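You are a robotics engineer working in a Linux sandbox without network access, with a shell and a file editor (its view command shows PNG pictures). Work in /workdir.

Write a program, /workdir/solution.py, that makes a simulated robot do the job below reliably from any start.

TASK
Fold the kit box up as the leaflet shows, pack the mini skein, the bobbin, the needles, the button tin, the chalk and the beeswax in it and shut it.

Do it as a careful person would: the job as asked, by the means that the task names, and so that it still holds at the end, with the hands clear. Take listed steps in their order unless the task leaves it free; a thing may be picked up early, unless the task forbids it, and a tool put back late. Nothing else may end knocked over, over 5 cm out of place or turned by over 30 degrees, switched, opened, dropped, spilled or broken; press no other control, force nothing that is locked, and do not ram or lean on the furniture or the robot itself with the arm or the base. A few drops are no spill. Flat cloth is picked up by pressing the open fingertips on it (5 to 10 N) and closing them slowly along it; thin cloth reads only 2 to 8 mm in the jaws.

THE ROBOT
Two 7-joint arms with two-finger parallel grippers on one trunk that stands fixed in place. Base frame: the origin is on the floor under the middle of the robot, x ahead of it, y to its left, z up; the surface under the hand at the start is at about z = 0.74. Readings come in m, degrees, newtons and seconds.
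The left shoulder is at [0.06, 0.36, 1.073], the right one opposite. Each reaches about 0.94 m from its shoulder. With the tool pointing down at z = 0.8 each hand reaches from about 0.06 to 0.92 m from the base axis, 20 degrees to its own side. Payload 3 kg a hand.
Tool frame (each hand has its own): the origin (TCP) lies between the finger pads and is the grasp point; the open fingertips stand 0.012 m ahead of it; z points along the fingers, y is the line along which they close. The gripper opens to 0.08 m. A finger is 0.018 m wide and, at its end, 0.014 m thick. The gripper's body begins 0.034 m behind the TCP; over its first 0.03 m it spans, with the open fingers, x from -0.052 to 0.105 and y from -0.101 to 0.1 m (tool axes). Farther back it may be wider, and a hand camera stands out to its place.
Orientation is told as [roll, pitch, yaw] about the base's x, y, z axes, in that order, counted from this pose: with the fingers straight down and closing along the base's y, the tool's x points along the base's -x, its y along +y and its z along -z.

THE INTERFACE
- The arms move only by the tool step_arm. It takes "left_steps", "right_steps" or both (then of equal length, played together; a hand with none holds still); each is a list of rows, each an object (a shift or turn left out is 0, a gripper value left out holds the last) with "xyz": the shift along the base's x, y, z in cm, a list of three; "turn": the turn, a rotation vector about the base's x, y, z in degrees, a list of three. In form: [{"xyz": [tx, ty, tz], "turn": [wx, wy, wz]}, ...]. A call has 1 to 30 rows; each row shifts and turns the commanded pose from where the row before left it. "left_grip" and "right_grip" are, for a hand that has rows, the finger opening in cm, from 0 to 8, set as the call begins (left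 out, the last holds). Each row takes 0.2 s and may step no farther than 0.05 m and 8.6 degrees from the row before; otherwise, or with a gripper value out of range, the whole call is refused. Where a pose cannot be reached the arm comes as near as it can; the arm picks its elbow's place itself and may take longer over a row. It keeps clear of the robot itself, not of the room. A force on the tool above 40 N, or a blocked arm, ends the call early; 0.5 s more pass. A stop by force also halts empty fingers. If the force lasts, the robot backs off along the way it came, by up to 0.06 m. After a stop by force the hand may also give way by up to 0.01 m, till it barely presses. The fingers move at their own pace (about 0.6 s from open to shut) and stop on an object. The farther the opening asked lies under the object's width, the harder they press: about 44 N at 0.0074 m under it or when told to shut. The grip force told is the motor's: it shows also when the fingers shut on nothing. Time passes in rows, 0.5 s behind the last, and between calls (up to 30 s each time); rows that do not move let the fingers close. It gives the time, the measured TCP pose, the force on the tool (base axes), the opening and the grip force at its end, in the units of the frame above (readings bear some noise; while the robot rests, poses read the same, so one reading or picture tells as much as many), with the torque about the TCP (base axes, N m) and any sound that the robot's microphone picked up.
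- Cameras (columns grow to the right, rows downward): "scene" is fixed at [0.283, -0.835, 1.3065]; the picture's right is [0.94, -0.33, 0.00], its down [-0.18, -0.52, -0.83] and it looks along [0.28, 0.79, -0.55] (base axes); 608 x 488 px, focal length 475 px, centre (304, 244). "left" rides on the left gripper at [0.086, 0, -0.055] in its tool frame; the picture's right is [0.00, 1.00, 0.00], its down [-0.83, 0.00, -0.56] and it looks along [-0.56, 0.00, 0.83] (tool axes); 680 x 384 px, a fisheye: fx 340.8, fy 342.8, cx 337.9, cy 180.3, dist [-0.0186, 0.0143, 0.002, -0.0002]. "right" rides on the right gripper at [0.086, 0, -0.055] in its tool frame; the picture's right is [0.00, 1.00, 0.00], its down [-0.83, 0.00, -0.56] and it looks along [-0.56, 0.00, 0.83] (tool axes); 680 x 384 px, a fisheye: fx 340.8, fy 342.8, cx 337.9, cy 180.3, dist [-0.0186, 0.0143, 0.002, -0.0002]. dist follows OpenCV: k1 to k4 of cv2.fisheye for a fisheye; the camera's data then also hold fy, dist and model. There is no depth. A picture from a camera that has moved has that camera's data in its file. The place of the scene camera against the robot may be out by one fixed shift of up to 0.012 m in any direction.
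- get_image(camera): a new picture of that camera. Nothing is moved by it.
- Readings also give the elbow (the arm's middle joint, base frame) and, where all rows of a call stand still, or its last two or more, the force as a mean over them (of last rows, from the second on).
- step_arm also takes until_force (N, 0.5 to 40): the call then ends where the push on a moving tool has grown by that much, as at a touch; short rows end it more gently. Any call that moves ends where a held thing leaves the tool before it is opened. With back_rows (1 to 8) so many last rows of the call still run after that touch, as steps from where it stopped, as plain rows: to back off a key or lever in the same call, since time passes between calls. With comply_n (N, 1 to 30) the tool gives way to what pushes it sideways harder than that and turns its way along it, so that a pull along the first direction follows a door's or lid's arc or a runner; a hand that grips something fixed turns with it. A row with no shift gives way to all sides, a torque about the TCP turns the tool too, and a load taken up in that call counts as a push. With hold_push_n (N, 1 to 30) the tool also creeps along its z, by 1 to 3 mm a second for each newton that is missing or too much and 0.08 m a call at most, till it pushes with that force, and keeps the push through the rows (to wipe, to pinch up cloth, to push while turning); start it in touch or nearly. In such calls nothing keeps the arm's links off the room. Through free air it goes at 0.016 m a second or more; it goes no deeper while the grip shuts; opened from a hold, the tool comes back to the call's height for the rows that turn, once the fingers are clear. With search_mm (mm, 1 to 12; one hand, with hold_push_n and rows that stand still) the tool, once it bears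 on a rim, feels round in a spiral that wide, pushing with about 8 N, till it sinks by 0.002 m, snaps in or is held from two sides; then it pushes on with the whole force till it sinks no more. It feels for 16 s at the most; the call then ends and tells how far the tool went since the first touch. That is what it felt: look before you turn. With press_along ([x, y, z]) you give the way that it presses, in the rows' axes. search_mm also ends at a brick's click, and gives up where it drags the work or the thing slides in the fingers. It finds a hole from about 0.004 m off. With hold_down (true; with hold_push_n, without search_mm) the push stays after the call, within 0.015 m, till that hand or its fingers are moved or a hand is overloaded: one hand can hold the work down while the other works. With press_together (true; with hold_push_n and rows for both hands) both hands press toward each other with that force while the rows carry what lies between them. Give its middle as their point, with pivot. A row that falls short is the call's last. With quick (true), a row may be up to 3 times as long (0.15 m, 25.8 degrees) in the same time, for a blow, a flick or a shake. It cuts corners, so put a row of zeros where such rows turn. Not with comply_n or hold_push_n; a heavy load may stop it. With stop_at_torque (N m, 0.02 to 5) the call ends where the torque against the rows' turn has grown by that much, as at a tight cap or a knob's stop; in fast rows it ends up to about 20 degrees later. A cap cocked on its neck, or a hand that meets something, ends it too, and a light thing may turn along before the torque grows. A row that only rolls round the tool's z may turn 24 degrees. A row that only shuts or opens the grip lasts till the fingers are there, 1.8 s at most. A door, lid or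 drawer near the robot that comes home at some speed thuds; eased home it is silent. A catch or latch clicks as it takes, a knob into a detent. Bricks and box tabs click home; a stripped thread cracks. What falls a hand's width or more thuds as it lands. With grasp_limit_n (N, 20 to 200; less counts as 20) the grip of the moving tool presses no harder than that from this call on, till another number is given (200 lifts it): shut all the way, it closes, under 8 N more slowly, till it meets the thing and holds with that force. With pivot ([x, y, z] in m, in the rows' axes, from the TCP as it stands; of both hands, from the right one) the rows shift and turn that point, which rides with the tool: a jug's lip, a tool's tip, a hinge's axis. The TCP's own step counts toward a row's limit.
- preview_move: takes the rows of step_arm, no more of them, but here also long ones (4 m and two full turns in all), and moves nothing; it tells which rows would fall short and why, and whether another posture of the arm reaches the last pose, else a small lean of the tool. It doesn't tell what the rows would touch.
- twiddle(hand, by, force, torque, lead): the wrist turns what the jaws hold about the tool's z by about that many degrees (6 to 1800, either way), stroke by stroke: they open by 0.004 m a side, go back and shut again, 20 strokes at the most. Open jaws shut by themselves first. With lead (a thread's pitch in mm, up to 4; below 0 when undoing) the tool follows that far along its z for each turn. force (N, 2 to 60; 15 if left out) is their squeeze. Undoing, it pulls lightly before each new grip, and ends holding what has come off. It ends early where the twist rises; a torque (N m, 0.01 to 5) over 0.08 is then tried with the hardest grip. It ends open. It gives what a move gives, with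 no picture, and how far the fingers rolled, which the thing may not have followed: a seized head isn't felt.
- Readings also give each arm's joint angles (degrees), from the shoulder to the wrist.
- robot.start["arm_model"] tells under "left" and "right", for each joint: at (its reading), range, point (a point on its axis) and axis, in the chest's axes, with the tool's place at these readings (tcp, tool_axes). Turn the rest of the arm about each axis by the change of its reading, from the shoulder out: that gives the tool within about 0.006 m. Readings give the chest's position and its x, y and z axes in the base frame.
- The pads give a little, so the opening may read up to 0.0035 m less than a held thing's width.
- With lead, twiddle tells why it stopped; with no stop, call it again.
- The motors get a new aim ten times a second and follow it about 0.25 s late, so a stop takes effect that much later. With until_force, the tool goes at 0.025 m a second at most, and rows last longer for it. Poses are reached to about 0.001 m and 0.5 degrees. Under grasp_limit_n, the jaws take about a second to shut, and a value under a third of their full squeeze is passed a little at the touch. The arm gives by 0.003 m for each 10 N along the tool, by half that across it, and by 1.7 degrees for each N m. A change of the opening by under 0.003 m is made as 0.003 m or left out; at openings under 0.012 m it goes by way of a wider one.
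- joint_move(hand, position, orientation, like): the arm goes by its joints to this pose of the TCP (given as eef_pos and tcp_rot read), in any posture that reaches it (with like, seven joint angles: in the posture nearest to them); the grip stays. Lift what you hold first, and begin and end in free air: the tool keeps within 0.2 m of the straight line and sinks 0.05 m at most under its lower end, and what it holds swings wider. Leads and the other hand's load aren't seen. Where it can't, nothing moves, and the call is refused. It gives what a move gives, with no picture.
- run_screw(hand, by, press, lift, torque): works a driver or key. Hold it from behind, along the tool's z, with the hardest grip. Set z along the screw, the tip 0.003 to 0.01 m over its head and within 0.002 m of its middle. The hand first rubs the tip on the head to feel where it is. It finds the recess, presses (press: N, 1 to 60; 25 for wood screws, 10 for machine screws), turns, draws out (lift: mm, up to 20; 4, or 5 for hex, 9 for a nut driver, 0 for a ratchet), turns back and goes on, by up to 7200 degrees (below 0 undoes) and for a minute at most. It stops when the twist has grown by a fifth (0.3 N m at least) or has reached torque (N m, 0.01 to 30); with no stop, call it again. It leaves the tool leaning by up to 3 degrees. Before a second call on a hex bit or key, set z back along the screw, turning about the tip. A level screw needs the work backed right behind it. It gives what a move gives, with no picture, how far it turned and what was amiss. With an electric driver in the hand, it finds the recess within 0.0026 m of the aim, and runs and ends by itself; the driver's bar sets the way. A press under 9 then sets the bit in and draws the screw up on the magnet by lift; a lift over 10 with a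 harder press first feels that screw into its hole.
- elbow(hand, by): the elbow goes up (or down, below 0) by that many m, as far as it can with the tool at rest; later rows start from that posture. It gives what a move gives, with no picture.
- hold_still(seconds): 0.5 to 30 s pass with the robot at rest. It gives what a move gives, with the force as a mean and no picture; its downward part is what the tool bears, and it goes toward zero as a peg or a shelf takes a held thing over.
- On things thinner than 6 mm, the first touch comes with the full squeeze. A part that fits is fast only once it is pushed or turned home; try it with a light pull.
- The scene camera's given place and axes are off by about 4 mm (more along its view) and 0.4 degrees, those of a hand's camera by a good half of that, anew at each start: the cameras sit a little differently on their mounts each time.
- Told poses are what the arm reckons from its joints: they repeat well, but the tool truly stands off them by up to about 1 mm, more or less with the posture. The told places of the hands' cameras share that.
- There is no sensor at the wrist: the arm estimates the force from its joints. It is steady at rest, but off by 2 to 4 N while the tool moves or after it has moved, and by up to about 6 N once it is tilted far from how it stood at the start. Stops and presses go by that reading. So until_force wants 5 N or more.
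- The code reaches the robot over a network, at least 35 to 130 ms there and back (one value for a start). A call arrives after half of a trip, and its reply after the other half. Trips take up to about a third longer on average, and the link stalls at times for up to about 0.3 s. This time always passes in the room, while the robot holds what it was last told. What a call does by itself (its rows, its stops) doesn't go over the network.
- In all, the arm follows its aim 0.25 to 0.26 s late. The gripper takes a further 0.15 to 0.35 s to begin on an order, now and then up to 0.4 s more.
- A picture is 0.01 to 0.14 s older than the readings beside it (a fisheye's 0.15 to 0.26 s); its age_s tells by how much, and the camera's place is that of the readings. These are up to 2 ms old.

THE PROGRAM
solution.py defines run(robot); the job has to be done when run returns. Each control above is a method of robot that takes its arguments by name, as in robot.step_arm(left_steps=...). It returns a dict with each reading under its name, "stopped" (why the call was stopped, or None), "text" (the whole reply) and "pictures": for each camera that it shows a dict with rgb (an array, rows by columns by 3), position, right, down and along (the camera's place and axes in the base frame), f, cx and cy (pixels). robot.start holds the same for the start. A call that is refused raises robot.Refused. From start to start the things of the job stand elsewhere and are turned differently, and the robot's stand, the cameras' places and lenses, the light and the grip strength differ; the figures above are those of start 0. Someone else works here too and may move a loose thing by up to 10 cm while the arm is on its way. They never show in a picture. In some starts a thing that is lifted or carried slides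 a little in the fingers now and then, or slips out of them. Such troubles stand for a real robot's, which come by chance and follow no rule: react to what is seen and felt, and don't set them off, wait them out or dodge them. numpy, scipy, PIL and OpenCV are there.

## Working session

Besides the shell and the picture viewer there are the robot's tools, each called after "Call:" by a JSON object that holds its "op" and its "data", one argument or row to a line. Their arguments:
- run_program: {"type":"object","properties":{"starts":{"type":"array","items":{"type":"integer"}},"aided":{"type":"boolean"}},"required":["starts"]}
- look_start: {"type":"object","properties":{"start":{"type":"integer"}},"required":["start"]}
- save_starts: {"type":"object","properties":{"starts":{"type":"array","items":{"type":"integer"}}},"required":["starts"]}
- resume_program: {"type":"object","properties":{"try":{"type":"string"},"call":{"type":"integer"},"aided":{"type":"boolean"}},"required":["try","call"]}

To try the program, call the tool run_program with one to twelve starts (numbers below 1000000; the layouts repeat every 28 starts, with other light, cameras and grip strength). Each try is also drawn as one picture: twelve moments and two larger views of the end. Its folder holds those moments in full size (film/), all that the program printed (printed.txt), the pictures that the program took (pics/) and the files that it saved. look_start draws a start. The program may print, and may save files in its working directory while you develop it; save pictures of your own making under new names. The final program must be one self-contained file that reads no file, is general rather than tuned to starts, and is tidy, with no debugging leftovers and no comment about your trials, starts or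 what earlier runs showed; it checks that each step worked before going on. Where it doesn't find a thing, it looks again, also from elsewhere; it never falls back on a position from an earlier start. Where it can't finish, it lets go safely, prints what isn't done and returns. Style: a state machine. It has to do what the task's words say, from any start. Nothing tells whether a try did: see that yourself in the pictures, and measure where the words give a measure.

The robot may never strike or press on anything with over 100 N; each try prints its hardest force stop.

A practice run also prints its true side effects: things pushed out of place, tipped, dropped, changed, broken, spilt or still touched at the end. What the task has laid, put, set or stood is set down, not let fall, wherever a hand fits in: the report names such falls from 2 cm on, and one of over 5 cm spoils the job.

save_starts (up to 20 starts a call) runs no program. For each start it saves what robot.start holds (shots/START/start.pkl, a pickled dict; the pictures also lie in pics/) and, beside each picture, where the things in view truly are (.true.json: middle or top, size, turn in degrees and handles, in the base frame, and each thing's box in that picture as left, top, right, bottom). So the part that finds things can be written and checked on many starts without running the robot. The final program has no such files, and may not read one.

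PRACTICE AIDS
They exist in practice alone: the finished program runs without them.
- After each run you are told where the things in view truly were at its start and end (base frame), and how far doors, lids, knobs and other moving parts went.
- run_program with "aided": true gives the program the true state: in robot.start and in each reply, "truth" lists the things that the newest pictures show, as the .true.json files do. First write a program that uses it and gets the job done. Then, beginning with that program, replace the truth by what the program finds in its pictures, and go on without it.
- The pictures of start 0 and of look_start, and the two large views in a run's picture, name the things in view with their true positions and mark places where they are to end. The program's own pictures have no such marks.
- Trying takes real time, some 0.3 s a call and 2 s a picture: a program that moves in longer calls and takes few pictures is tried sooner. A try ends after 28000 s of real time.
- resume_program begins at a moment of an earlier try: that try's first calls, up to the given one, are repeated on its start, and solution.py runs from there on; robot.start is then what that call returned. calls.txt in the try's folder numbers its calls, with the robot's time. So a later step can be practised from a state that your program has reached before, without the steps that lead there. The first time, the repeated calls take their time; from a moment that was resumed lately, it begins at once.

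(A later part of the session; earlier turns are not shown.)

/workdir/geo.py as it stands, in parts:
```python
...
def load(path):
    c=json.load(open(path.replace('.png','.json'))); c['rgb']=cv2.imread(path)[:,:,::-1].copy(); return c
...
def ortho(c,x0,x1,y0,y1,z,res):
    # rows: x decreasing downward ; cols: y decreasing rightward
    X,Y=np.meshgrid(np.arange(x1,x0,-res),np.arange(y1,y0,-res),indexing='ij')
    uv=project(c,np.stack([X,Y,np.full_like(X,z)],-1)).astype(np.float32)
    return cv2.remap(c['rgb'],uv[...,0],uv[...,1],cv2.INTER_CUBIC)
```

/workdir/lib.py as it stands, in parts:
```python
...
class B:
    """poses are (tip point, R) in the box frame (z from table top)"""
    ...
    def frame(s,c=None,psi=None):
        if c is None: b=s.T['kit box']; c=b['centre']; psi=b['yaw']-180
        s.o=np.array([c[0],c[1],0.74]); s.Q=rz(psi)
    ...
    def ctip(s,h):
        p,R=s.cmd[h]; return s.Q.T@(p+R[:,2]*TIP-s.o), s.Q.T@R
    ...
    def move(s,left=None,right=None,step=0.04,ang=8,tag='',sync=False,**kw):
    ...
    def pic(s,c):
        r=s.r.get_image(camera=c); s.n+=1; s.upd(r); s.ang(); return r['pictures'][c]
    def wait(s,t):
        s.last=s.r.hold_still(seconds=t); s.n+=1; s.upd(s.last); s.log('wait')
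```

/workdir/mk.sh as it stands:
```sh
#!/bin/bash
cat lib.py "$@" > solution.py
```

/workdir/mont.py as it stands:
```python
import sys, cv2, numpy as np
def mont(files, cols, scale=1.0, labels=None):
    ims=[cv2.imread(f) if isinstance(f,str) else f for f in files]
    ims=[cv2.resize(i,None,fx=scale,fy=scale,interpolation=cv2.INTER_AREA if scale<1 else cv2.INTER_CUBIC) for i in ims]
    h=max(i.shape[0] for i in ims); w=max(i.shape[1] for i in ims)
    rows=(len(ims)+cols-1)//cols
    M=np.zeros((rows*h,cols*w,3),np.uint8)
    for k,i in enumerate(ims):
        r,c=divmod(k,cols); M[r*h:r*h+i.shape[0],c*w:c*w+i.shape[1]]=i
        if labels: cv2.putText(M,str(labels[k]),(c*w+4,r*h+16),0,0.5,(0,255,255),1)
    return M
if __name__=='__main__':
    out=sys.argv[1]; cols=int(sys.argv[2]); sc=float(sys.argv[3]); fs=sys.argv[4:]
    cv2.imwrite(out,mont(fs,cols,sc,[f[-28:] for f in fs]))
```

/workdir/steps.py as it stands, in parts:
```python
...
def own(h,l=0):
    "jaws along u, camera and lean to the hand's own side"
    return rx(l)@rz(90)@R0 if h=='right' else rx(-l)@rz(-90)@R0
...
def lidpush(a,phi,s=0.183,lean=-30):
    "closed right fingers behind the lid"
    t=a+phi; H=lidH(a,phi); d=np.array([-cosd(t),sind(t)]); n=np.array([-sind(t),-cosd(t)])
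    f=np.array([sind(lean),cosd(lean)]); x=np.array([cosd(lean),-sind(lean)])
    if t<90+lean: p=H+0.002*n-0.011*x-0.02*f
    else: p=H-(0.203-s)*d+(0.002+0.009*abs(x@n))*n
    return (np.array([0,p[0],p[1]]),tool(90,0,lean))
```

Call:
{"op": "resume_program", "data": {
  "try": "045_start5",
  "call": 202,
  "aided": true
}}

```text
start 5: the program ran to its end; ended at 651 s after 13 calls; force stops 1, the hardest at 47 N; side effects: kit front is still touched; kit lid is still touched; kit flap is still touched; picture: runs/049_start5/film.png
truly, at the start (base frame, m): kit box middle [0.52, -0.049, 0.741], turned -178.0 degrees; mini skein middle [0.419, 0.186, 0.75], turned 85.0 degrees; kit box inside top [0.52, -0.051, 0.743], turned -178.0 degrees; bobbin middle [0.54, 0.451, 0.75], turned 163.0 degrees; needles middle [0.577, 0.351, 0.748], turned 84.0 degrees; button tin middle [0.641, 0.221, 0.749], turned 156.0 degrees; chalk middle [0.461, 0.264, 0.748], turned 158.0 degrees; beeswax middle [0.628, 0.452, 0.748], turned 153.0 degrees; kit box front wall middle [0.516, 0.084, 0.741], turned to -0.0 degrees (shut 90.0, open 0.0); kit box wall top middle [0.516, 0.114, 0.741], turned to -0.0 degrees (shut 90.0, open 0.0); kit box inner wall middle [0.515, 0.143, 0.741], turned to 0.0 degrees (shut 90.0, open 0.0); kit box left front ear middle [0.644, 0.087, 0.741], turned to -0.0 degrees (shut 90.0, open 0.0); kit box left side middle [0.648, -0.046, 0.741], turned to 0.0 degrees (shut 90.0, open 0.0); kit box right front ear middle [0.389, 0.08, 0.741], turned to -0.0 degrees (shut 90.0, open 0.0); kit box right side middle [0.392, -0.053, 0.741], turned to 0.0 degrees (shut 90.0, open 0.0); kit box back wall middle [0.524, -0.182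, 0.741], turned to -0.0 degrees (shut 90.0, open 0.0)
truly, at the end (base frame, m): kit box middle [0.525, 0.05, 0.741], turned -177.0 degrees; mini skein middle [0.419, 0.186, 0.75], turned 85.0 degrees; kit box front wall middle [0.52, 0.156, 0.768], turned to 89.8 degrees (shut 90.0, open 0.0); kit box inner wall middle [0.521, 0.149, 0.77], turned to 106.4 degrees (shut 90.0, open 0.0); kit box wall top middle [0.52, 0.153, 0.796], turned to 72.5 degrees (shut 90.0, open 0.0); kit box lid middle [0.526, 0.04, 0.828], turned to 70.2 degrees (shut 90.0, open 0.0); kit box lid flap middle [0.521, 0.13, 0.839], turned to 122.3 degrees (shut 90.0, open 0.0); kit box back wall middle [0.53, -0.056, 0.768], turned to 90.7 degrees (shut 90.0, open 0.0); kit box left back ear middle [0.603, -0.046, 0.768], turned to 97.4 degrees (shut 90.0, open 0.0); kit box right back ear middle [0.458, -0.053, 0.768], turned to 97.5 degrees (shut 90.0, open 0.0); kit box left lid wing middle [0.621, 0.055, 0.809], turned to 92.9 degrees (shut 90.0, open 0.0); kit box right lid wing middle [0.429, 0.046, 0.809], turned to 90.8 degrees (shut 90.0, open 0.0); kit box left side middle [0.627, 0.055, 0.768], turned to 89.0 degrees (shut 90.0, open 0.0); kit box right side middle [0.424, 0.045, 0.768], turned to 89.8 degrees (shut 90.0, open 0.0); kit box leaflet middle [0.901, -0.031, 0.873], turned -82.0 degrees
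truly, parts that move: kit box front wall turns from 90 (shut) to 0 (open) degrees: -0 at the start, -0 to 90.5 on the way, 89.8 at the end; kit box wall top turns from 90 (shut) to 0 (open) degrees: -0 at the start, -0 to 74.5 on the way, 72.5 at the end; kit box inner wall turns from 90 (shut) to 0 (open) degrees: 0 at the start, 0 to 106.4 on the way, 106.4 at the end; kit box left front ear turns from 90 (shut) to 0 (open) degrees: -0 at the start, -0 to -0 on the way, -0 at the end; kit box left side turns from 90 (shut) to 0 (open) degrees: 0 at the start, 0 to 89.3 on the way, 89 at the end; kit box right front ear turns from 90 (shut) to 0 (open) degrees: -0 at the start, -0 to -0 on the way, -0 at the end; kit box right side turns from 90 (shut) to 0 (open) degrees: 0 at the start, 0 to 90.2 on the way, 89.8 at the end; kit box back wall turns from 90 (shut) to 0 (open) degrees: -0 at the start, -0 to 91.2 on the way, 90.7 at the end
#1  L -101.5,74.0,35.7 F0,-2,2 w29.7 || -0,0,1 y-178 t0 LS=89 RS=90 RBE=92 FW=90 WT=74 IW=104 BW=6 LW=93 RW=91 FL=89
#2 pinch L -101.8,74.9,35.0 F-0.3,-2.0,2.7 w2.8 || -0,0,2 y-178 t0 LS=89 RS=90 RBE=92 FW=90 WT=74 IW=104 BW=6 LW=93 RW=91 FL=89
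#3 under R 0.3,-361.6,18.2 F-0,-3,0 || -0,1,2 y-178 t0 LS=89 RS=90 RBE=92 FW=90 WT=74 IW=105 BW=7 LW=93 RW=91 FL=89
#4 90 R -0.1,-127.7,236.1 F-0,-1,-0 || -0,0,2 y-178 t0 LS=89 RS=90 RBE=92 FW=90 WT=74 IW=105 BW=79 LID=11 LW=93 RW=91 FL=89
#5 low R 0.6,-117.3,103.3 F-0.2,-2.5,0.4 || -0,1,2 y-178 t0 RS=90 LBE=90 RBE=92 FW=90 WT=74 IW=105 BW=84 LID=10 LW=93 RW=91 FL=89
#6 40 R 0.7,-77.5,95.3 F1.0,-4.5,0.5 || 1,2,2 y-177 t0 RS=90 LBE=91 RBE=92 FW=90 WT=74 IW=105 BW=90 LID=40 LW=93 RW=91 FL=89
[-14.4, 27.2, 43.6, 152.6, 14.3, -2.2, -77.4]
#7 fence L 0.5,126.5,30.0 F-1,-1,2 w19.6 || 1,10,2 y-177 t0 RS=90 LBE=91 RBE=92 FW=90 WT=74 IW=105 BW=90 LID=34 LW=93 RW=91 FL=89
[-12.1, 29.2, 30.1, 139.0, -0.8, 11.0, -72.5]
#8 50 R 0.8,-73.0,91.3 F-0.8,-2.9,2.8 || 0,9,1 y-177 t0 LS=89 RS=90 LBE=91 RBE=92 FW=90 WT=74 IW=105 BW=90 LID=42 LW=93 RW=91
#9 60 R 0.5,-62.4,86.1 F-0.2,-4.1,1.6 || 0,10,1 y-178 t0 LS=89 LBE=91 RBE=92 FW=90 WT=74 IW=105 BW=90 LID=53 LW=93 RW=91 FL=89
#10 70 R 1.8,-53.8,78.7 F0.5,-9.0,4.0 || 1,12,1 y-177 t0 LS=89 LBE=93 RBE=93 FW=90 WT=74 IW=105 BW=91 LID=63 LW=93 RW=91 FL=112
#11 75 R 1.2,-41.9,76.8 F-1.4,-9.7,5.4 || 1,11,1 y-178 t0 LS=89 LBE=94 RBE=94 FW=90 WT=73 IW=106 BW=91 LID=70 LW=93 RW=91 FL=123
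#12 80 R 3.3,-35.2,76.1 F-2.0,-22.8,18.4 || 2,17,1 y-177 t0 LS=89 LBE=111 RBE=111 FW=90 WT=73 IW=106 BW=91 LID=70 LW=93 RW=91 FL=126
#13 85 R 5.3,-32.5,77.2 F1,-3,4 w10.1 STOP in row 3 (right hand): the force on the tool passed  || 0,18,2 y-178 t0 LS=89 LBE=98 RBE=98 FW=90 WT=72 IW=106 BW=91 LID=70 LW=93 RW=91 FL=122
DONE early
```

```bash
cd /workdir; tail -14 runs/049_start5/calls.txt; cat > e.py <<'E'
def main(robot):
    b=B(robot); b.frame([0.5228,0.042],2.6)
    b.move(left=[(np.array([0,0.14,0.06]),own('left',15)),(np.array([0,0.24,0.16]),own('left',0))],tag='away')
    for f,s in ((50,0.05),(60,0.055),(70,0.06),(75,0.07),(80,0.08),(85,0.09),(88,0.1),(90,0.1),(92,0.1)):
        b.move(right=[lidpush(90,f,s,-10)]*3,step=0.01,tag=f'{f}')
    b.wait(10); b.pic('scene'); b.pic('left')
    p,R=b.ctip('right')
    b.move(right=[(p+[0,0,0.02],R)]*2,step=0.005,tag='off')
    b.move(right=[(p+[0,-0.1,0.15],R),(p+[0.1,-0.2,0.2],R)],tag='off'); b.wait(10); b.pic('scene')
E
./mk.sh steps.py e.py
```

```text
202 620.5 s get_image
203 621.8 s step_arm
204 623.6 s step_arm
205 628.3 s step_arm
206 633.5 s step_arm
207 636.1 s step_arm
208 639.6 s step_arm
209 642.4 s step_arm
210 643.7 s step_arm
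211 645.1 s step_arm
212 646.6 s step_arm
213 648.0 s step_arm
214 649.5 s step_arm
215 650.5 s step_arm
```

Call:
{"op": "resume_program", "data": {
  "try": "049_start5",
  "call": 209,
  "aided": true
}}

```text
start 5: the program ran to its end; ended at 683 s after 17 calls; force stops 0; side effects: none; picture: runs/050_start5/film.png
truly, at the start (base frame, m): kit box middle [0.52, -0.049, 0.741], turned -178.0 degrees; mini skein middle [0.419, 0.186, 0.75], turned 85.0 degrees; kit box inside top [0.52, -0.051, 0.743], turned -178.0 degrees; bobbin middle [0.54, 0.451, 0.75], turned 163.0 degrees; needles middle [0.577, 0.351, 0.748], turned 84.0 degrees; button tin middle [0.641, 0.221, 0.749], turned 156.0 degrees; chalk middle [0.461, 0.264, 0.748], turned 158.0 degrees; beeswax middle [0.628, 0.452, 0.748], turned 153.0 degrees; kit box front wall middle [0.516, 0.084, 0.741], turned to -0.0 degrees (shut 90.0, open 0.0); kit box wall top middle [0.516, 0.114, 0.741], turned to -0.0 degrees (shut 90.0, open 0.0); kit box inner wall middle [0.515, 0.143, 0.741], turned to 0.0 degrees (shut 90.0, open 0.0); kit box left front ear middle [0.644, 0.087, 0.741], turned to -0.0 degrees (shut 90.0, open 0.0); kit box left side middle [0.648, -0.046, 0.741], turned to 0.0 degrees (shut 90.0, open 0.0); kit box right front ear middle [0.389, 0.08, 0.741], turned to -0.0 degrees (shut 90.0, open 0.0); kit box right side middle [0.392, -0.053, 0.741], turned to 0.0 degrees (shut 90.0, open 0.0); kit box back wall middle [0.524, -0.182, 0.741], turned to -0.0 degrees (shut 90.0, open 0.0)
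truly, at the end (base frame, m): kit box middle [0.504, 0.227, 0.741], turned -174.0 degrees; mini skein middle [0.395, 0.342, 0.75], turned 86.0 degrees; kit box inside top [0.504, 0.225, 0.743], turned -174.0 degrees; bobbin middle [0.54, 0.451, 0.75], turned 163.0 degrees; needles middle [0.577, 0.357, 0.748], turned 90.0 degrees; button tin middle [0.641, 0.221, 0.749], turned 156.0 degrees; chalk middle [0.462, 0.352, 0.748], turned 96.0 degrees; beeswax middle [0.628, 0.452, 0.748], turned 153.0 degrees; kit box wall top middle [0.494, 0.33, 0.795], turned to 74.2 degrees (shut 90.0, open 0.0); kit box inner wall middle [0.494, 0.326, 0.77], turned to 104.7 degrees (shut 90.0, open 0.0); kit box front wall middle [0.493, 0.333, 0.768], turned to 89.7 degrees (shut 90.0, open 0.0); kit box lid flap middle [0.529, -0.033, 0.943], turned to 89.4 degrees (shut 90.0, open 0.0); kit box left side middle [0.605, 0.237, 0.768], turned to 89.3 degrees (shut 90.0, open 0.0); kit box right side middle [0.403, 0.217, 0.768], turned to 90.1 degrees (shut 90.0, open 0.0); kit box left back ear middle [0.586, 0.132, 0.768], turned to 90.4 degrees (shut 90.0, open 0.0); kit box right back ear middle [0.442, 0.118, 0.768], turned to 91.9 degrees (shut 90.0, open 0.0)
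truly, parts that move: kit box front wall turns from 90 (shut) to 0 (open) degrees: -0 at the start, -0 to 89.7 on the way, 89.7 at the end; kit box wall top turns from 90 (shut) to 0 (open) degrees: -0 at the start, -0 to 74.5 on the way, 74.2 at the end; kit box inner wall turns from 90 (shut) to 0 (open) degrees: 0 at the start, 0 to 104.7 on the way, 104.7 at the end; kit box left front ear turns from 90 (shut) to 0 (open) degrees: -0 at the start, -0 to -0 on the way, -0 at the end; kit box left side turns from 90 (shut) to 0 (open) degrees: 0 at the start, 0 to 89.3 on the way, 89.3 at the end; kit box right front ear turns from 90 (shut) to 0 (open) degrees: -0 at the start, -0 to -0 on the way, -0 at the end; kit box right side turns from 90 (shut) to 0 (open) degrees: 0 at the start, 0 to 90.2 on the way, 90.1 at the end; kit box back wall turns from 90 (shut) to 0 (open) degrees: -0 at the start, -0 to 90.5 on the way, 60.3 at the end
#1 away L -1.1,239.1,159.9 F0,-2,2 w19.6 || 1,7,1 y-178 t0 LS=89 RS=90 LBE=91 RBE=92 FW=90 WT=74 BW=90 LID=28 LW=93 RW=91 FL=89
#2 50 R -0.3,-71.4,90.5 F0.2,-1.9,0.7 || -0,74,1 y-177 t0 RS=90 LBE=90 RBE=92 FW=90 WT=74 IW=105 BW=75 LID=25 LW=93 RW=91 FL=89
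#3 60 R -0.2,-60.6,85.9 F-0.2,-2.1,1.0 || -3,103,1 y-176 t0 RS=90 LBE=90 RBE=92 FW=90 WT=74 IW=105 BW=69 LID=23 LW=93 RW=91 FL=89
#4 70 R 0.2,-50.5,77.6 F0.4,-2.6,0.5 || -4,114,1 y-176 t0 RS=90 LBE=90 RBE=92 FW=90 WT=74 IW=105 BW=69 LID=23 LW=93 RW=91 FL=89
#5 75 R -0.5,-39.0,74.4 F-0.3,-2.7,-0.3 || -6,136,1 y-175 t0 LS=89 LBE=90 RBE=92 FW=90 WT=74 IW=105 BW=66 LID=22 LW=93 RW=91 FL=89
#6 80 R -0.6,-27.4,69.5 F-1.0,-0.8,1.1 || -7,150,1 y-175 t0 LS=89 LBE=90 RBE=92 FW=90 WT=74 IW=105 BW=64 LID=22 LW=93 RW=91 FL=89
#7 85 R -0.0,-16.0,64.2 F0.1,-2.1,1.0 || -8,163,1 y-175 t0 LS=89 LBE=90 RBE=92 FW=90 WT=74 IW=105 BW=64 LID=22 LW=93 RW=91 FL=89
#8 88 R 0.2,-6.0,60.8 F-0.4,-1.8,0.7 || -10,177,1 y-174 t0 LS=89 RS=90 LBE=90 RBE=92 FW=90 WT=74 IW=105 BW=63 LID=21 LW=93 RW=91 FL=89
#9 90 R -0.1,-6.4,57.4 F0.1,-1.8,1.6 || -10,178,1 y-174 t0 LS=89 RS=90 LBE=90 RBE=92 FW=90 WT=74 IW=105 BW=62 LID=21 LW=93 RW=91 FL=89
#10 92 R -0.5,-4.9,54.4 F0.5,-2.1,0.1 || -10,180,1 y-174 t0 LS=89 RS=90 LBE=90 RBE=92 FW=90 WT=74 IW=105 BW=62 LID=21 LW=93 RW=91 FL=89
#11 wait L -1.0,238.8,160.9 F0.6,-0.5,1.4 w19.6 R -0.5,-4.9,54.4 F0.5,-2.1,0.2 || -10,180,1 y-174 t0 LS=89 RS=90 LBE=90 RBE=92 FW=90 WT=74 IW=105 BW=62 LID=21 LW=93 RW=91 FL=89
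     || -10,180,1 y-174 t0 LS=89 RS=90 LBE=90 RBE=92 FW=90 WT=74 IW=105 BW=62 LID=21 LW=93 RW=91 FL=89
     || -10,180,1 y-174 t0 LBE=90 RBE=92 WT=74 IW=105 BW=62 LID=21 LW=93 RW=91
#14 off R -0.3,-5.3,73.6 F0,-2,-0 || -10,186,1 y-174 t0 LBE=90 RBE=92 WT=74 IW=105 BW=60 LID=20 LW=93 RW=91
#15 off R 99.6,-204.9,254.6 F-1,-1,0 || -10,186,1 y-174 t0 LS=89 RS=90 LBE=90 RBE=92 FW=90 WT=74 IW=105 FL=89
#16 wait L -0.7,238.9,160.7 F-0.3,-0.3,2.3 w19.6 R 99.5,-205.0,254.4 F-1.1,-0.9,0.0 || -10,186,1 y-174 t0 LS=89 RS=90 LBE=90 RBE=92 FW=90 WT=74 IW=105 FL=89
     || -10,186,1 y-174 t0 LS=89 RS=90 LBE=90 RBE=92 FW=90 WT=74 IW=105 FL=89
```

```bash
cd /workdir
cat > e.py <<'E'
def main(robot):
    b=B(robot); b.frame([0.5228,0.042],2.6)
    fe=lambda v,z,l=25:(np.array([0,v,z]),own('left',l))
    b.move(left=[fe(0.117,0.028)]*2,tag='lean'); print(b.last['left_elbow'])
    for f,s in ((50,0.05),(60,0.055),(65,0.055)):
        b.move(right=[lidpush(90,f,s,-10)]*3,step=0.01,tag=f'{f}')
    b.move(left=[fe(0.15,0.035),fe(0.17,0.06,15),(np.array([0,0.24,0.16]),own('left',0))],tag='away')
    for f,s in ((70,0.06),(75,0.07),(80,0.08),(85,0.09),(88,0.1),(90,0.1),(92,0.1)):
        b.move(right=[lidpush(90,f,s,-10)]*3,step=0.01,tag=f'{f}')
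    b.wait(10); b.pic('scene'); b.pic('left')
    p,R=b.ctip('right')
    b.move(right=[(p+[0,0,0.02],R)]*2,step=0.005,tag='off')
    b.move(right=[(p+[0,-0.1,0.15],R),(p+[0.1,-0.2,0.2],R)],tag='off'); b.wait(10); b.pic('scene')
E
./mk.sh steps.py e.py
```

```text
(no output)
```

Call:
{"op": "resume_program", "data": {
  "try": "049_start5",
  "call": 209,
  "aided": true
}}

```text
start 5: the program ran to its end; ended at 650 s after 5 calls; force stops 0; side effects: kit lid is still touched; picture: runs/051_start5/film.png
truly, at the start (base frame, m): kit box middle [0.52, -0.049, 0.741], turned -178.0 degrees; mini skein middle [0.419, 0.186, 0.75], turned 85.0 degrees; kit box inside top [0.52, -0.051, 0.743], turned -178.0 degrees; bobbin middle [0.54, 0.451, 0.75], turned 163.0 degrees; needles middle [0.577, 0.351, 0.748], turned 84.0 degrees; button tin middle [0.641, 0.221, 0.749], turned 156.0 degrees; chalk middle [0.461, 0.264, 0.748], turned 158.0 degrees; beeswax middle [0.628, 0.452, 0.748], turned 153.0 degrees; kit box front wall middle [0.516, 0.084, 0.741], turned to -0.0 degrees (shut 90.0, open 0.0); kit box wall top middle [0.516, 0.114, 0.741], turned to -0.0 degrees (shut 90.0, open 0.0); kit box inner wall middle [0.515, 0.143, 0.741], turned to 0.0 degrees (shut 90.0, open 0.0); kit box left front ear middle [0.644, 0.087, 0.741], turned to -0.0 degrees (shut 90.0, open 0.0); kit box left side middle [0.648, -0.046, 0.741], turned to 0.0 degrees (shut 90.0, open 0.0); kit box right front ear middle [0.389, 0.08, 0.741], turned to -0.0 degrees (shut 90.0, open 0.0); kit box right side middle [0.392, -0.053, 0.741], turned to 0.0 degrees (shut 90.0, open 0.0); kit box back wall middle [0.524, -0.182, 0.741], turned to -0.0 degrees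 (shut 90.0, open 0.0)
truly, at the end (base frame, m): kit box middle [0.523, 0.047, 0.741], turned -177.0 degrees; mini skein middle [0.419, 0.186, 0.75], turned 85.0 degrees; chalk middle [0.461, 0.264, 0.748], turned 158.0 degrees; kit box front wall middle [0.518, 0.154, 0.768], turned to 89.7 degrees (shut 90.0, open 0.0); kit box wall top middle [0.518, 0.15, 0.796], turned to 73.7 degrees (shut 90.0, open 0.0); kit box inner wall middle [0.518, 0.147, 0.77], turned to 105.2 degrees (shut 90.0, open 0.0); kit box lid middle [0.523, 0.031, 0.841], turned to 62.4 degrees (shut 90.0, open 0.0); kit box back wall middle [0.527, -0.059, 0.768], turned to 90.4 degrees (shut 90.0, open 0.0); kit box right back ear middle [0.455, -0.058, 0.768], turned to 92.0 degrees (shut 90.0, open 0.0); kit box left back ear middle [0.6, -0.053, 0.768], turned to 90.8 degrees (shut 90.0, open 0.0); kit box left lid wing middle [0.619, 0.048, 0.824], turned to 93.0 degrees (shut 90.0, open 0.0); kit box right lid wing middle [0.426, 0.04, 0.824], turned to 90.8 degrees (shut 90.0, open 0.0); kit box right side middle [0.421, 0.042, 0.768], turned to 90.1 degrees (shut 90.0, open 0.0); kit box left side middle [0.624, 0.051, 0.768], turned to 89.3 degrees (shut 90.0, open 0.0); kit box leaflet middle [0.901, -0.031, 0.873], turned -82.0 degrees
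truly, parts that move: kit box front wall turns from 90 (shut) to 0 (open) degrees: -0 at the start, -0 to 89.7 on the way, 89.7 at the end; kit box wall top turns from 90 (shut) to 0 (open) degrees: -0 at the start, -0 to 74.3 on the way, 73.7 at the end; kit box inner wall turns from 90 (shut) to 0 (open) degrees: 0 at the start, 0 to 105.2 on the way, 105.2 at the end; kit box left front ear turns from 90 (shut) to 0 (open) degrees: -0 at the start, -0 to -0 on the way, -0 at the end; kit box left side turns from 90 (shut) to 0 (open) degrees: 0 at the start, 0 to 89.3 on the way, 89.3 at the end; kit box right front ear turns from 90 (shut) to 0 (open) degrees: -0 at the start, -0 to -0 on the way, -0 at the end; kit box right side turns from 90 (shut) to 0 (open) degrees: 0 at the start, 0 to 90.1 on the way, 90.1 at the end; kit box back wall turns from 90 (shut) to 0 (open) degrees: -0 at the start, -0 to 90.5 on the way, 90.4 at the end
#1 lean L -0.6,116.8,28.7 F-1,-1,4 w19.6 || 0,-0,1 y-177 t0 LS=89 RS=90 LBE=91 RBE=92 FW=90 WT=74 IW=105 BW=90 LID=33 LW=93 RW=91
[0.294, 0.428, 1.2909]
#2 50 R -0.1,-72.1,90.9 F-0.4,-4.2,1.5 || 0,1,1 y-178 t0 LS=89 RS=90 LBE=91 RBE=92 FW=90 WT=74 IW=105 BW=90 LID=49 LW=93 RW=91
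#3 60 R -0.1,-61.4,85.7 F0.3,-3.5,1.7 || 0,-0,1 y-178 t0 LS=89 RS=90 LBE=91 RBE=92 FW=90 WT=74 IW=105 BW=90 LID=59 LW=93 RW=91
#4 65 R 0.5,-58.5,83.1 F-1.6,-5.5,5.5 || 0,1,1 y-178 t0 LS=89 RS=90 LBE=91 RBE=92 FW=90 WT=74 IW=105 BW=90 LID=62 LW=93 RW=91
#5 away L -2.0,132.2,33.3 F-0,-1,2 w19.6 STOP in row 2 (left hand): the arm was blocked (forearm o [the left forearm leant on something, up to 89 N] [hardest press of base, trunk or arm so far: 36 N] || 0,5,1 y-177 t0 LS=89 RS=90 LBE=91 RBE=92 FW=90 WT=74 IW=105 BW=90 LID=62 LW=93 RW=91
DONE early
```

```bash
cd /workdir; cat geo.py; python3 mont.py v/a.png 2 1 shots/5/pics/000_scene.png shots/5/pics/000_left.png runs/051_start5/film/11*.png shots/5/pics/000_right.png
```

```text
import numpy as np, cv2, json
def load(path):
    c=json.load(open(path.replace('.png','.json'))); c['rgb']=cv2.imread(path)[:,:,::-1].copy(); return c
def project(c,P):
    P=np.asarray(P,float)-np.array(c['position'])
    x=P@np.array(c['right']); y=P@np.array(c['down']); z=P@np.array(c['along'])
    if c.get('model')=='fisheye':
        r=np.hypot(x,y)+1e-12; t=np.arctan2(r,z); k=c['dist']; t2=t*t
        d=t*(1+t2*(k[0]+t2*(k[1]+t2*(k[2]+t2*k[3]))))
        return np.stack([c['cx']+c['f']*d*x/r, c['cy']+c['fy']*d*y/r],-1)
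    return np.stack([c['cx']+c['f']*x/z, c['cy']+c['f']*y/z],-1)
def ortho(c,x0,x1,y0,y1,z,res):
    # rows: x decreasing downward ; cols: y decreasing rightward
    X,Y=np.meshgrid(np.arange(x1,x0,-res),np.arange(y1,y0,-res),indexing='ij')
    uv=project(c,np.stack([X,Y,np.full_like(X,z)],-1)).astype(np.float32)
    return cv2.remap(c['rgb'],uv[...,0],uv[...,1],cv2.INTER_CUBIC)
```

View /workdir/v/a.png

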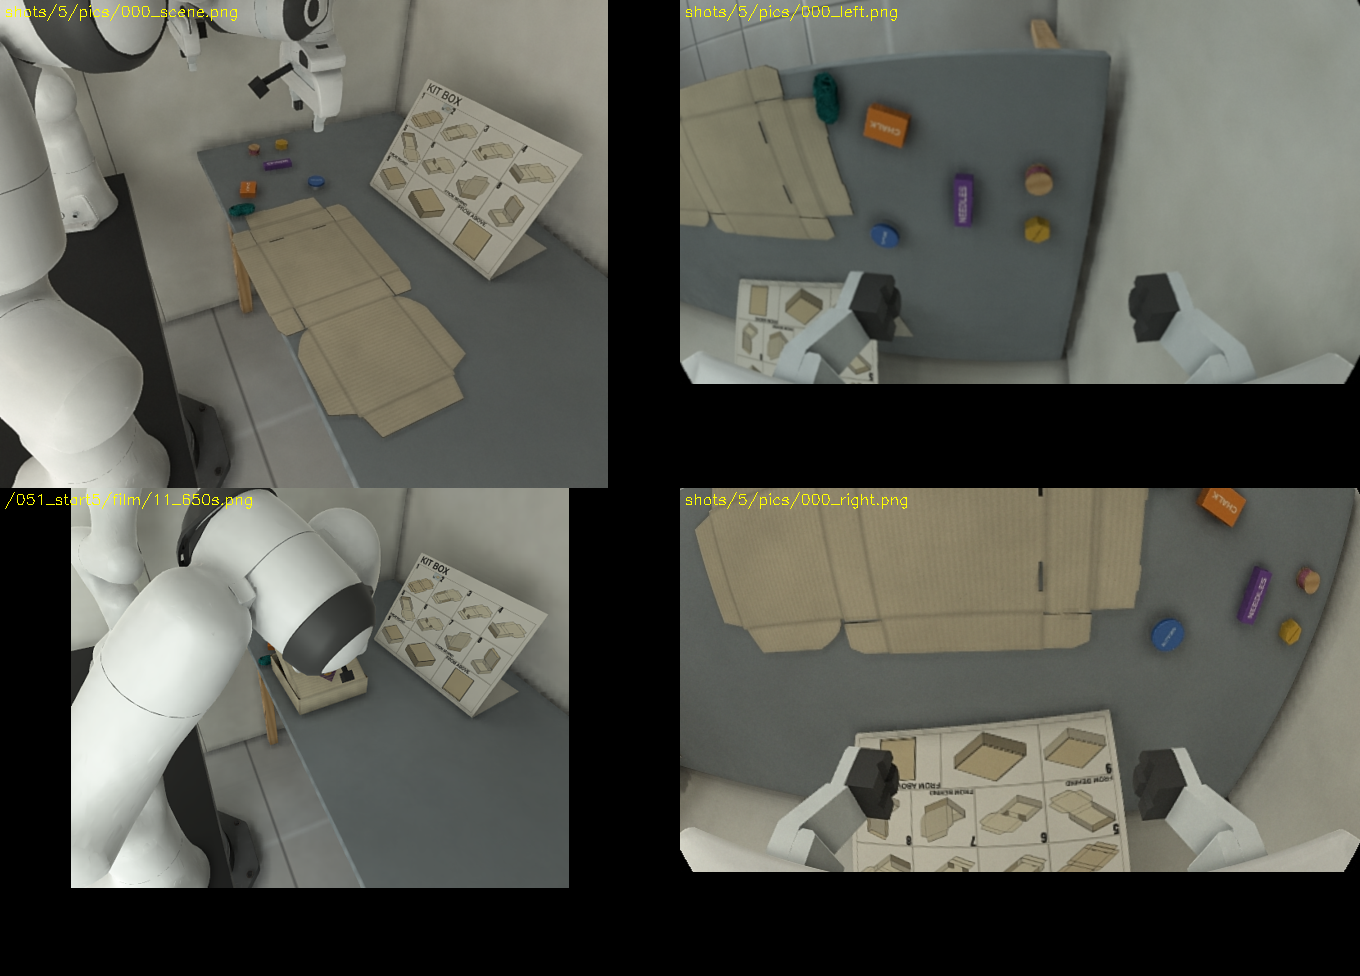

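```bash
cd /workdir; cat >> geo.py <<'E'
def ray(c,uv):
    uv=np.asarray(uv,float); x=(uv[...,0]-c['cx'])/c['f']; y=(uv[...,1]-c['cy'])/c.get('fy',c['f'])
    if c.get('model')=='fisheye':
        d=np.hypot(x,y)+1e-12; t=d.copy(); k=c['dist']
        for _ in range(8):
            t2=t*t; t=d/(1+t2*(k[0]+t2*(k[1]+t2*(k[2]+t2*k[3]))))
        v=np.stack([np.sin(t)*x/d,np.sin(t)*y/d,np.cos(t)],-1)
    else: v=np.stack([x,y,np.ones_like(x)],-1)
    return v@np.array([c['right'],c['down'],c['along']])
def back(c,uv,z):
    d=ray(c,uv); p=np.array(c['position']); return p+d*((z-p[2])/d[...,2])[...,None]
E
python3 - <<'E'
from geo import *
c=load('shots/5/pics/000_left.png'); print(back(c,[[428,58],[385,355],[150,62]],0.74))
import cv2
T=[]
for s in range(28):
    c=load(f'shots/{s}/pics/000_left.png'); o=ortho(c,0.1,1.0,0.1,0.9,0.74,0.004).copy()
    for y in (0.4,0.5,0.6,0.7): 
        j=int((0.9-y)/0.004); o[::6,j]=(255,0,0)
    for x in (0.2,0.4,0.6,0.8):
        i=int((1-x)/0.004); o[i,::6]=(255,255,0)
    cv2.putText(o,str(s),(3,14),0,0.5,(255,255,0),1); T.append(o)
cv2.imwrite('v/a.png',np.vstack([np.hstack(T[i*7:i*7+7]) for i in range(4)])[:,:,::-1])
E
```

```text
[[0.38674092 0.52341407 0.74      ]
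 [1.0462205  0.53297241 0.74      ]
 [0.37849661 0.19609482 0.74      ]]
```

View /workdir/v/a.png

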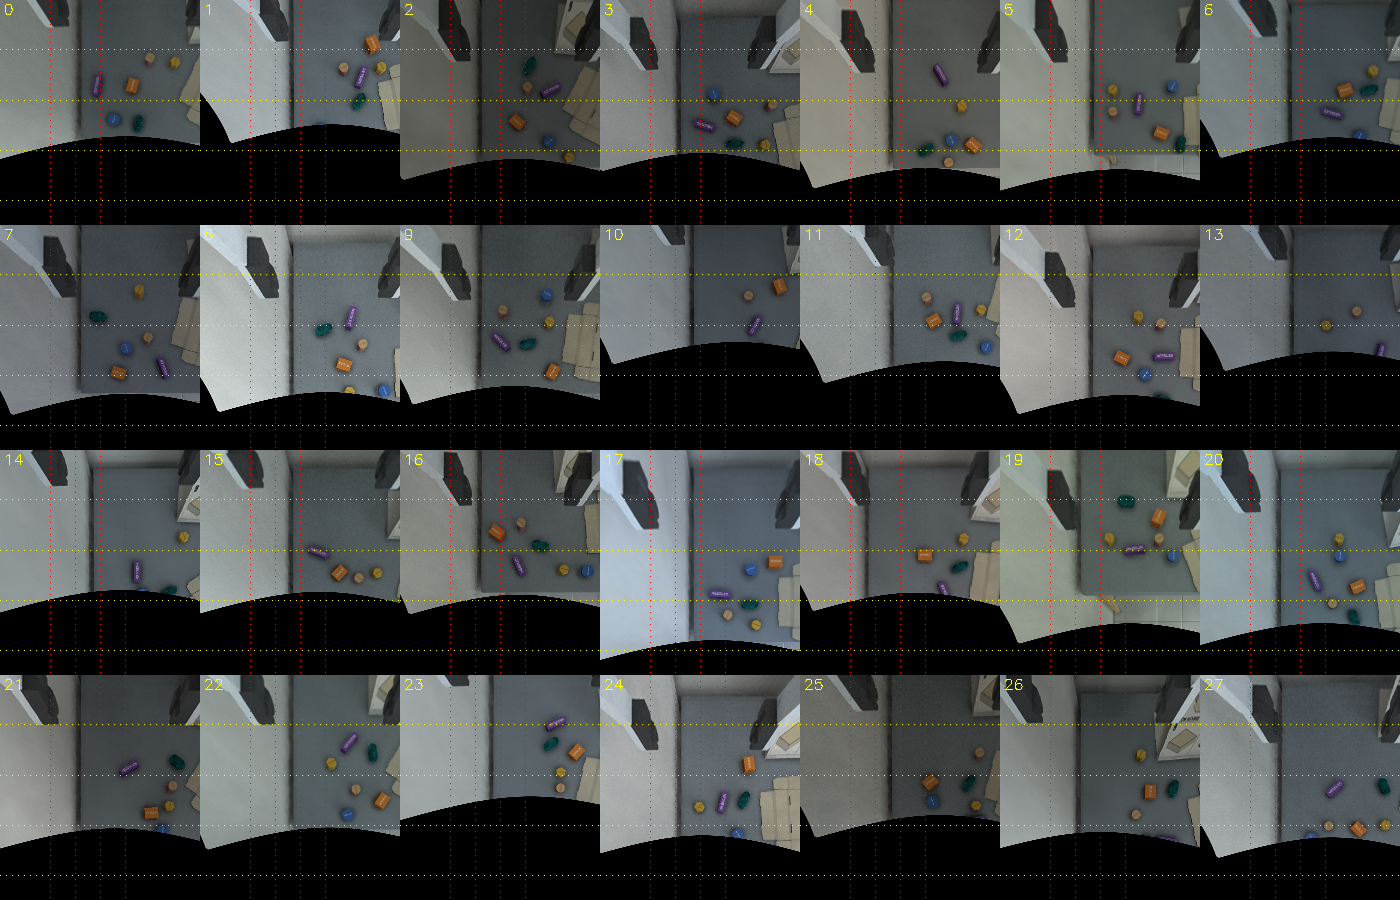

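```bash
cd /workdir
cat > e.py <<'E'
def main(robot):
    b=B(robot); b.frame([0.5228,0.042],2.6)
    fe=lambda v,z,l=25:(np.array([0,v,z]),own('left',l))
    print(b.last['left_elbow'])
    b.last=robot.elbow(hand='left',by=0.1); print(b.last['left_elbow'],b.last['left_joint angles'])
    b.move(left=[fe(0.14,0.035,20),fe(0.17,0.06,10),(np.array([0,0.2,0.16]),own('left',0))],tag='away'); print(b.last['left_elbow'],b.last['left_joint angles'])
    for f,s in ((70,0.06),(75,0.07),(80,0.08),(85,0.09),(88,0.1),(90,0.1),(92,0.1)):
        b.move(right=[lidpush(90,f,s,-10)]*3,step=0.01,tag=f'{f}')
    b.wait(10); b.pic('scene'); b.pic('left')
    p,R=b.ctip('right')
    b.move(right=[(p+[0,0,0.02],R)]*2,step=0.005,tag='off')
    b.move(right=[(p+[0,-0.1,0.15],R),(p+[0.1,-0.2,0.2],R)],tag='off'); b.wait(10); b.pic('scene')
E
./mk.sh steps.py e.py
```

```text
(no output)
```

Call:
{"op": "resume_program", "data": {
  "try": "051_start5",
  "call": 213,
  "aided": true
}}

```text
start 5: the program ran to its end; ended at 661 s after 9 calls; force stops 1, the hardest at 40 N; side effects: kit lid is still touched; picture: runs/052_start5/film.png
truly, at the start (base frame, m): kit box middle [0.52, -0.049, 0.741], turned -178.0 degrees; mini skein middle [0.419, 0.186, 0.75], turned 85.0 degrees; kit box inside top [0.52, -0.051, 0.743], turned -178.0 degrees; bobbin middle [0.54, 0.451, 0.75], turned 163.0 degrees; needles middle [0.577, 0.351, 0.748], turned 84.0 degrees; button tin middle [0.641, 0.221, 0.749], turned 156.0 degrees; chalk middle [0.461, 0.264, 0.748], turned 158.0 degrees; beeswax middle [0.628, 0.452, 0.748], turned 153.0 degrees; kit box front wall middle [0.516, 0.084, 0.741], turned to -0.0 degrees (shut 90.0, open 0.0); kit box wall top middle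 [0.516, 0.114, 0.741], turned to -0.0 degrees (shut 90.0, open 0.0); kit box inner wall middle [0.515, 0.143, 0.741], turned to 0.0 degrees (shut 90.0, open 0.0); kit box left front ear middle [0.644, 0.087, 0.741], turned to -0.0 degrees (shut 90.0, open 0.0); kit box left side middle [0.648, -0.046, 0.741], turned to 0.0 degrees (shut 90.0, open 0.0); kit box right front ear middle [0.389, 0.08, 0.741], turned to -0.0 degrees (shut 90.0, open 0.0); kit box right side middle [0.392, -0.053, 0.741], turned to 0.0 degrees (shut 90.0, open 0.0); kit box back wall middle [0.524, -0.182, 0.741], turned to -0.0 degrees (shut 90.0, open 0.0)
truly, at the end (base frame, m): kit box middle [0.521, 0.09, 0.741], turned -177.0 degrees; mini skein middle [0.419, 0.211, 0.75], turned 83.0 degrees; kit box lid middle [0.521, 0.082, 0.818], turned to 76.2 degrees (shut 90.0, open 0.0); kit box back wall middle [0.526, -0.016, 0.768], turned to 90.4 degrees (shut 90.0, open 0.0); kit box left back ear middle [0.598, -0.009, 0.768], turned to 90.9 degrees (shut 90.0, open 0.0); kit box right back ear middle [0.454, -0.016, 0.768], turned to 92.5 degrees (shut 90.0, open 0.0); kit box left lid wing middle [0.617, 0.096, 0.798], turned to 92.9 degrees (shut 90.0, open 0.0); kit box right lid wing middle [0.424, 0.086, 0.798], turned to 90.7 degrees (shut 90.0, open 0.0); kit box left side middle [0.623, 0.095, 0.768], turned to 89.3 degrees (shut 90.0, open 0.0); kit box wall top middle [0.516, 0.193, 0.796], turned to 73.7 degrees (shut 90.0, open 0.0); kit box right side middle [0.42, 0.085, 0.768], turned to 90.1 degrees (shut 90.0, open 0.0); kit box front wall middle [0.516, 0.196, 0.768], turned to 89.7 degrees (shut 90.0, open 0.0); kit box inner wall middle [0.516, 0.189, 0.77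], turned to 105.3 degrees (shut 90.0, open 0.0); kit box leaflet middle [0.901, -0.031, 0.873], turned -82.0 degrees
truly, parts that move: kit box front wall turns from 90 (shut) to 0 (open) degrees: -0 at the start, -0 to 89.7 on the way, 89.7 at the end; kit box wall top turns from 90 (shut) to 0 (open) degrees: -0 at the start, -0 to 74.3 on the way, 73.7 at the end; kit box inner wall turns from 90 (shut) to 0 (open) degrees: 0 at the start, 0 to 105.3 on the way, 105.3 at the end; kit box left front ear turns from 90 (shut) to 0 (open) degrees: -0 at the start, -0 to -0 on the way, -0 at the end; kit box left side turns from 90 (shut) to 0 (open) degrees: 0 at the start, 0 to 89.3 on the way, 89.3 at the end; kit box right front ear turns from 90 (shut) to 0 (open) degrees: -0 at the start, -0 to -0 on the way, -0 at the end; kit box right side turns from 90 (shut) to 0 (open) degrees: 0 at the start, 0 to 90.1 on the way, 90.1 at the end; kit box back wall turns from 90 (shut) to 0 (open) degrees: -0 at the start, -0 to 90.6 on the way, 90.4 at the end
[0.2941, 0.4289, 1.29]
[0.275, 0.339, 1.3179] [-4.2, 27.9, 26.1, 136.5, 53.7, 14.5, -121.2]
#1 away L -0.2,199.7,160.5 F-1,-2,1 w19.6 || 0,2,1 y-178 t0 LS=89 RS=90 LBE=91 RBE=92 FW=90 WT=74 IW=105 BW=90 LID=64 LW=93 RW=91
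[0.1491, 0.3361, 1.386] [20.4, 1.8, -5.7, 143.1, -0.3, 35.0, -72.3]
#2 70 R -0.8,-51.2,76.7 F-0.6,-2.6,2.3 || -1,6,1 y-178 t0 LS=89 RS=90 LBE=91 RBE=92 FW=90 WT=74 IW=105 BW=90 LID=69 LW=93 RW=91
#3 75 R -0.9,-39.1,73.3 F-0.3,-2.3,2.1 || -1,16,1 y-177 t0 LS=89 RS=90 LBE=91 RBE=92 FW=90 WT=74 IW=105 BW=90 LID=72 LW=93 RW=91
#4 80 R -0.2,-28.0,69.3 F-0.5,-2.9,5.0 || -1,25,1 y-177 t0 LS=89 RS=90 LBE=91 RBE=92 FW=90 WT=74 IW=105 BW=90 LID=76 LW=93 RW=91
#5 85 R 0.6,-17.0,69.2 F0.5,-7.4,14.6 || 1,36,1 y-177 t0 LS=89 RS=90 LBE=91 RBE=92 FW=90 WT=74 IW=105 BW=90 LID=76 LW=93 RW=91
#6 88 R 1.4,-6.2,68.8 F0.1,-9.3,23.5 || 1,47,1 y-177 t0 LS=89 RS=90 LBE=91 RBE=92 FW=90 WT=74 IW=105 BW=90 LID=76 LW=93 RW=91
#7 90 R 1.4,-5.9,68.7 F-2.0,-11.7,30.2 || 1,47,1 y-177 t0 LS=89 RS=90 LBE=92 RBE=93 FW=90 WT=74 IW=105 BW=91 LID=76 LW=93 RW=91
#8 92 R 1.6,-5.2,69.3 F-4.6,-14.7,38.0 w6.7 STOP in row 3 (right hand): the force on the tool passed  || -3,48,1 y-177 t0 LS=89 RS=90 LBE=91 RBE=93 FW=90 WT=74 IW=105 BW=90 LID=76 LW=93 RW=91
DONE early
```

```bash
cd /workdir; tail -10 runs/052_start5/calls.txt; cat > e.py <<'E'
def main(robot):
    b=B(robot); b.frame([0.5218,0.048],2.6)
    fe=lambda v,z,l=20:(np.array([0,v,z]),own('left',l))
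    b.move(left=[fe(0.15,0.12,10),fe(0.14,0.075),fe(0.125,0.075)],left_grip=0,tag='at'); print(b.last['left_elbow'])
    b.move(right=[lidpush(90,73,0.058,-10)]*3,step=0.01,tag='73')
    b.move(left=[fe(0.103,0.075)]*3,step=0.005,tag='tuck')
    for f in (76,78,80):
        b.move(right=[lidpush(90,f,0.058,-10)]*3,step=0.01,tag=f'{f}')
    b.move(left=[fe(0.14,0.075),fe(0.16,0.12,10),(np.array([0,0.2,0.16]),own('left',0))],tag='away')
    for f in (84,88,90,92,94):
        b.move(right=[lidpush(90,f,0.058,-10)]*3,step=0.01,tag=f'{f}')
    b.wait(10); b.pic('scene'); b.pic('left')
    p,R=b.ctip('right')
    b.move(right=[(p+[0,0,0.02],R)]*2,step=0.005,tag='off')
    b.move(right=[(p+[0,-0.1,0.15],R),(p+[0.1,-0.2,0.2],R)],tag='off'); b.wait(10); b.pic('scene')
E
./mk.sh steps.py e.py
```

```text
213 647.8 s step_arm
214 649.6 s elbow
215 651.8 s step_arm
216 653.0 s step_arm
217 654.5 s step_arm
218 655.9 s step_arm
219 657.4 s step_arm
220 658.8 s step_arm
221 660.0 s step_arm
222 661.2 s step_arm
```

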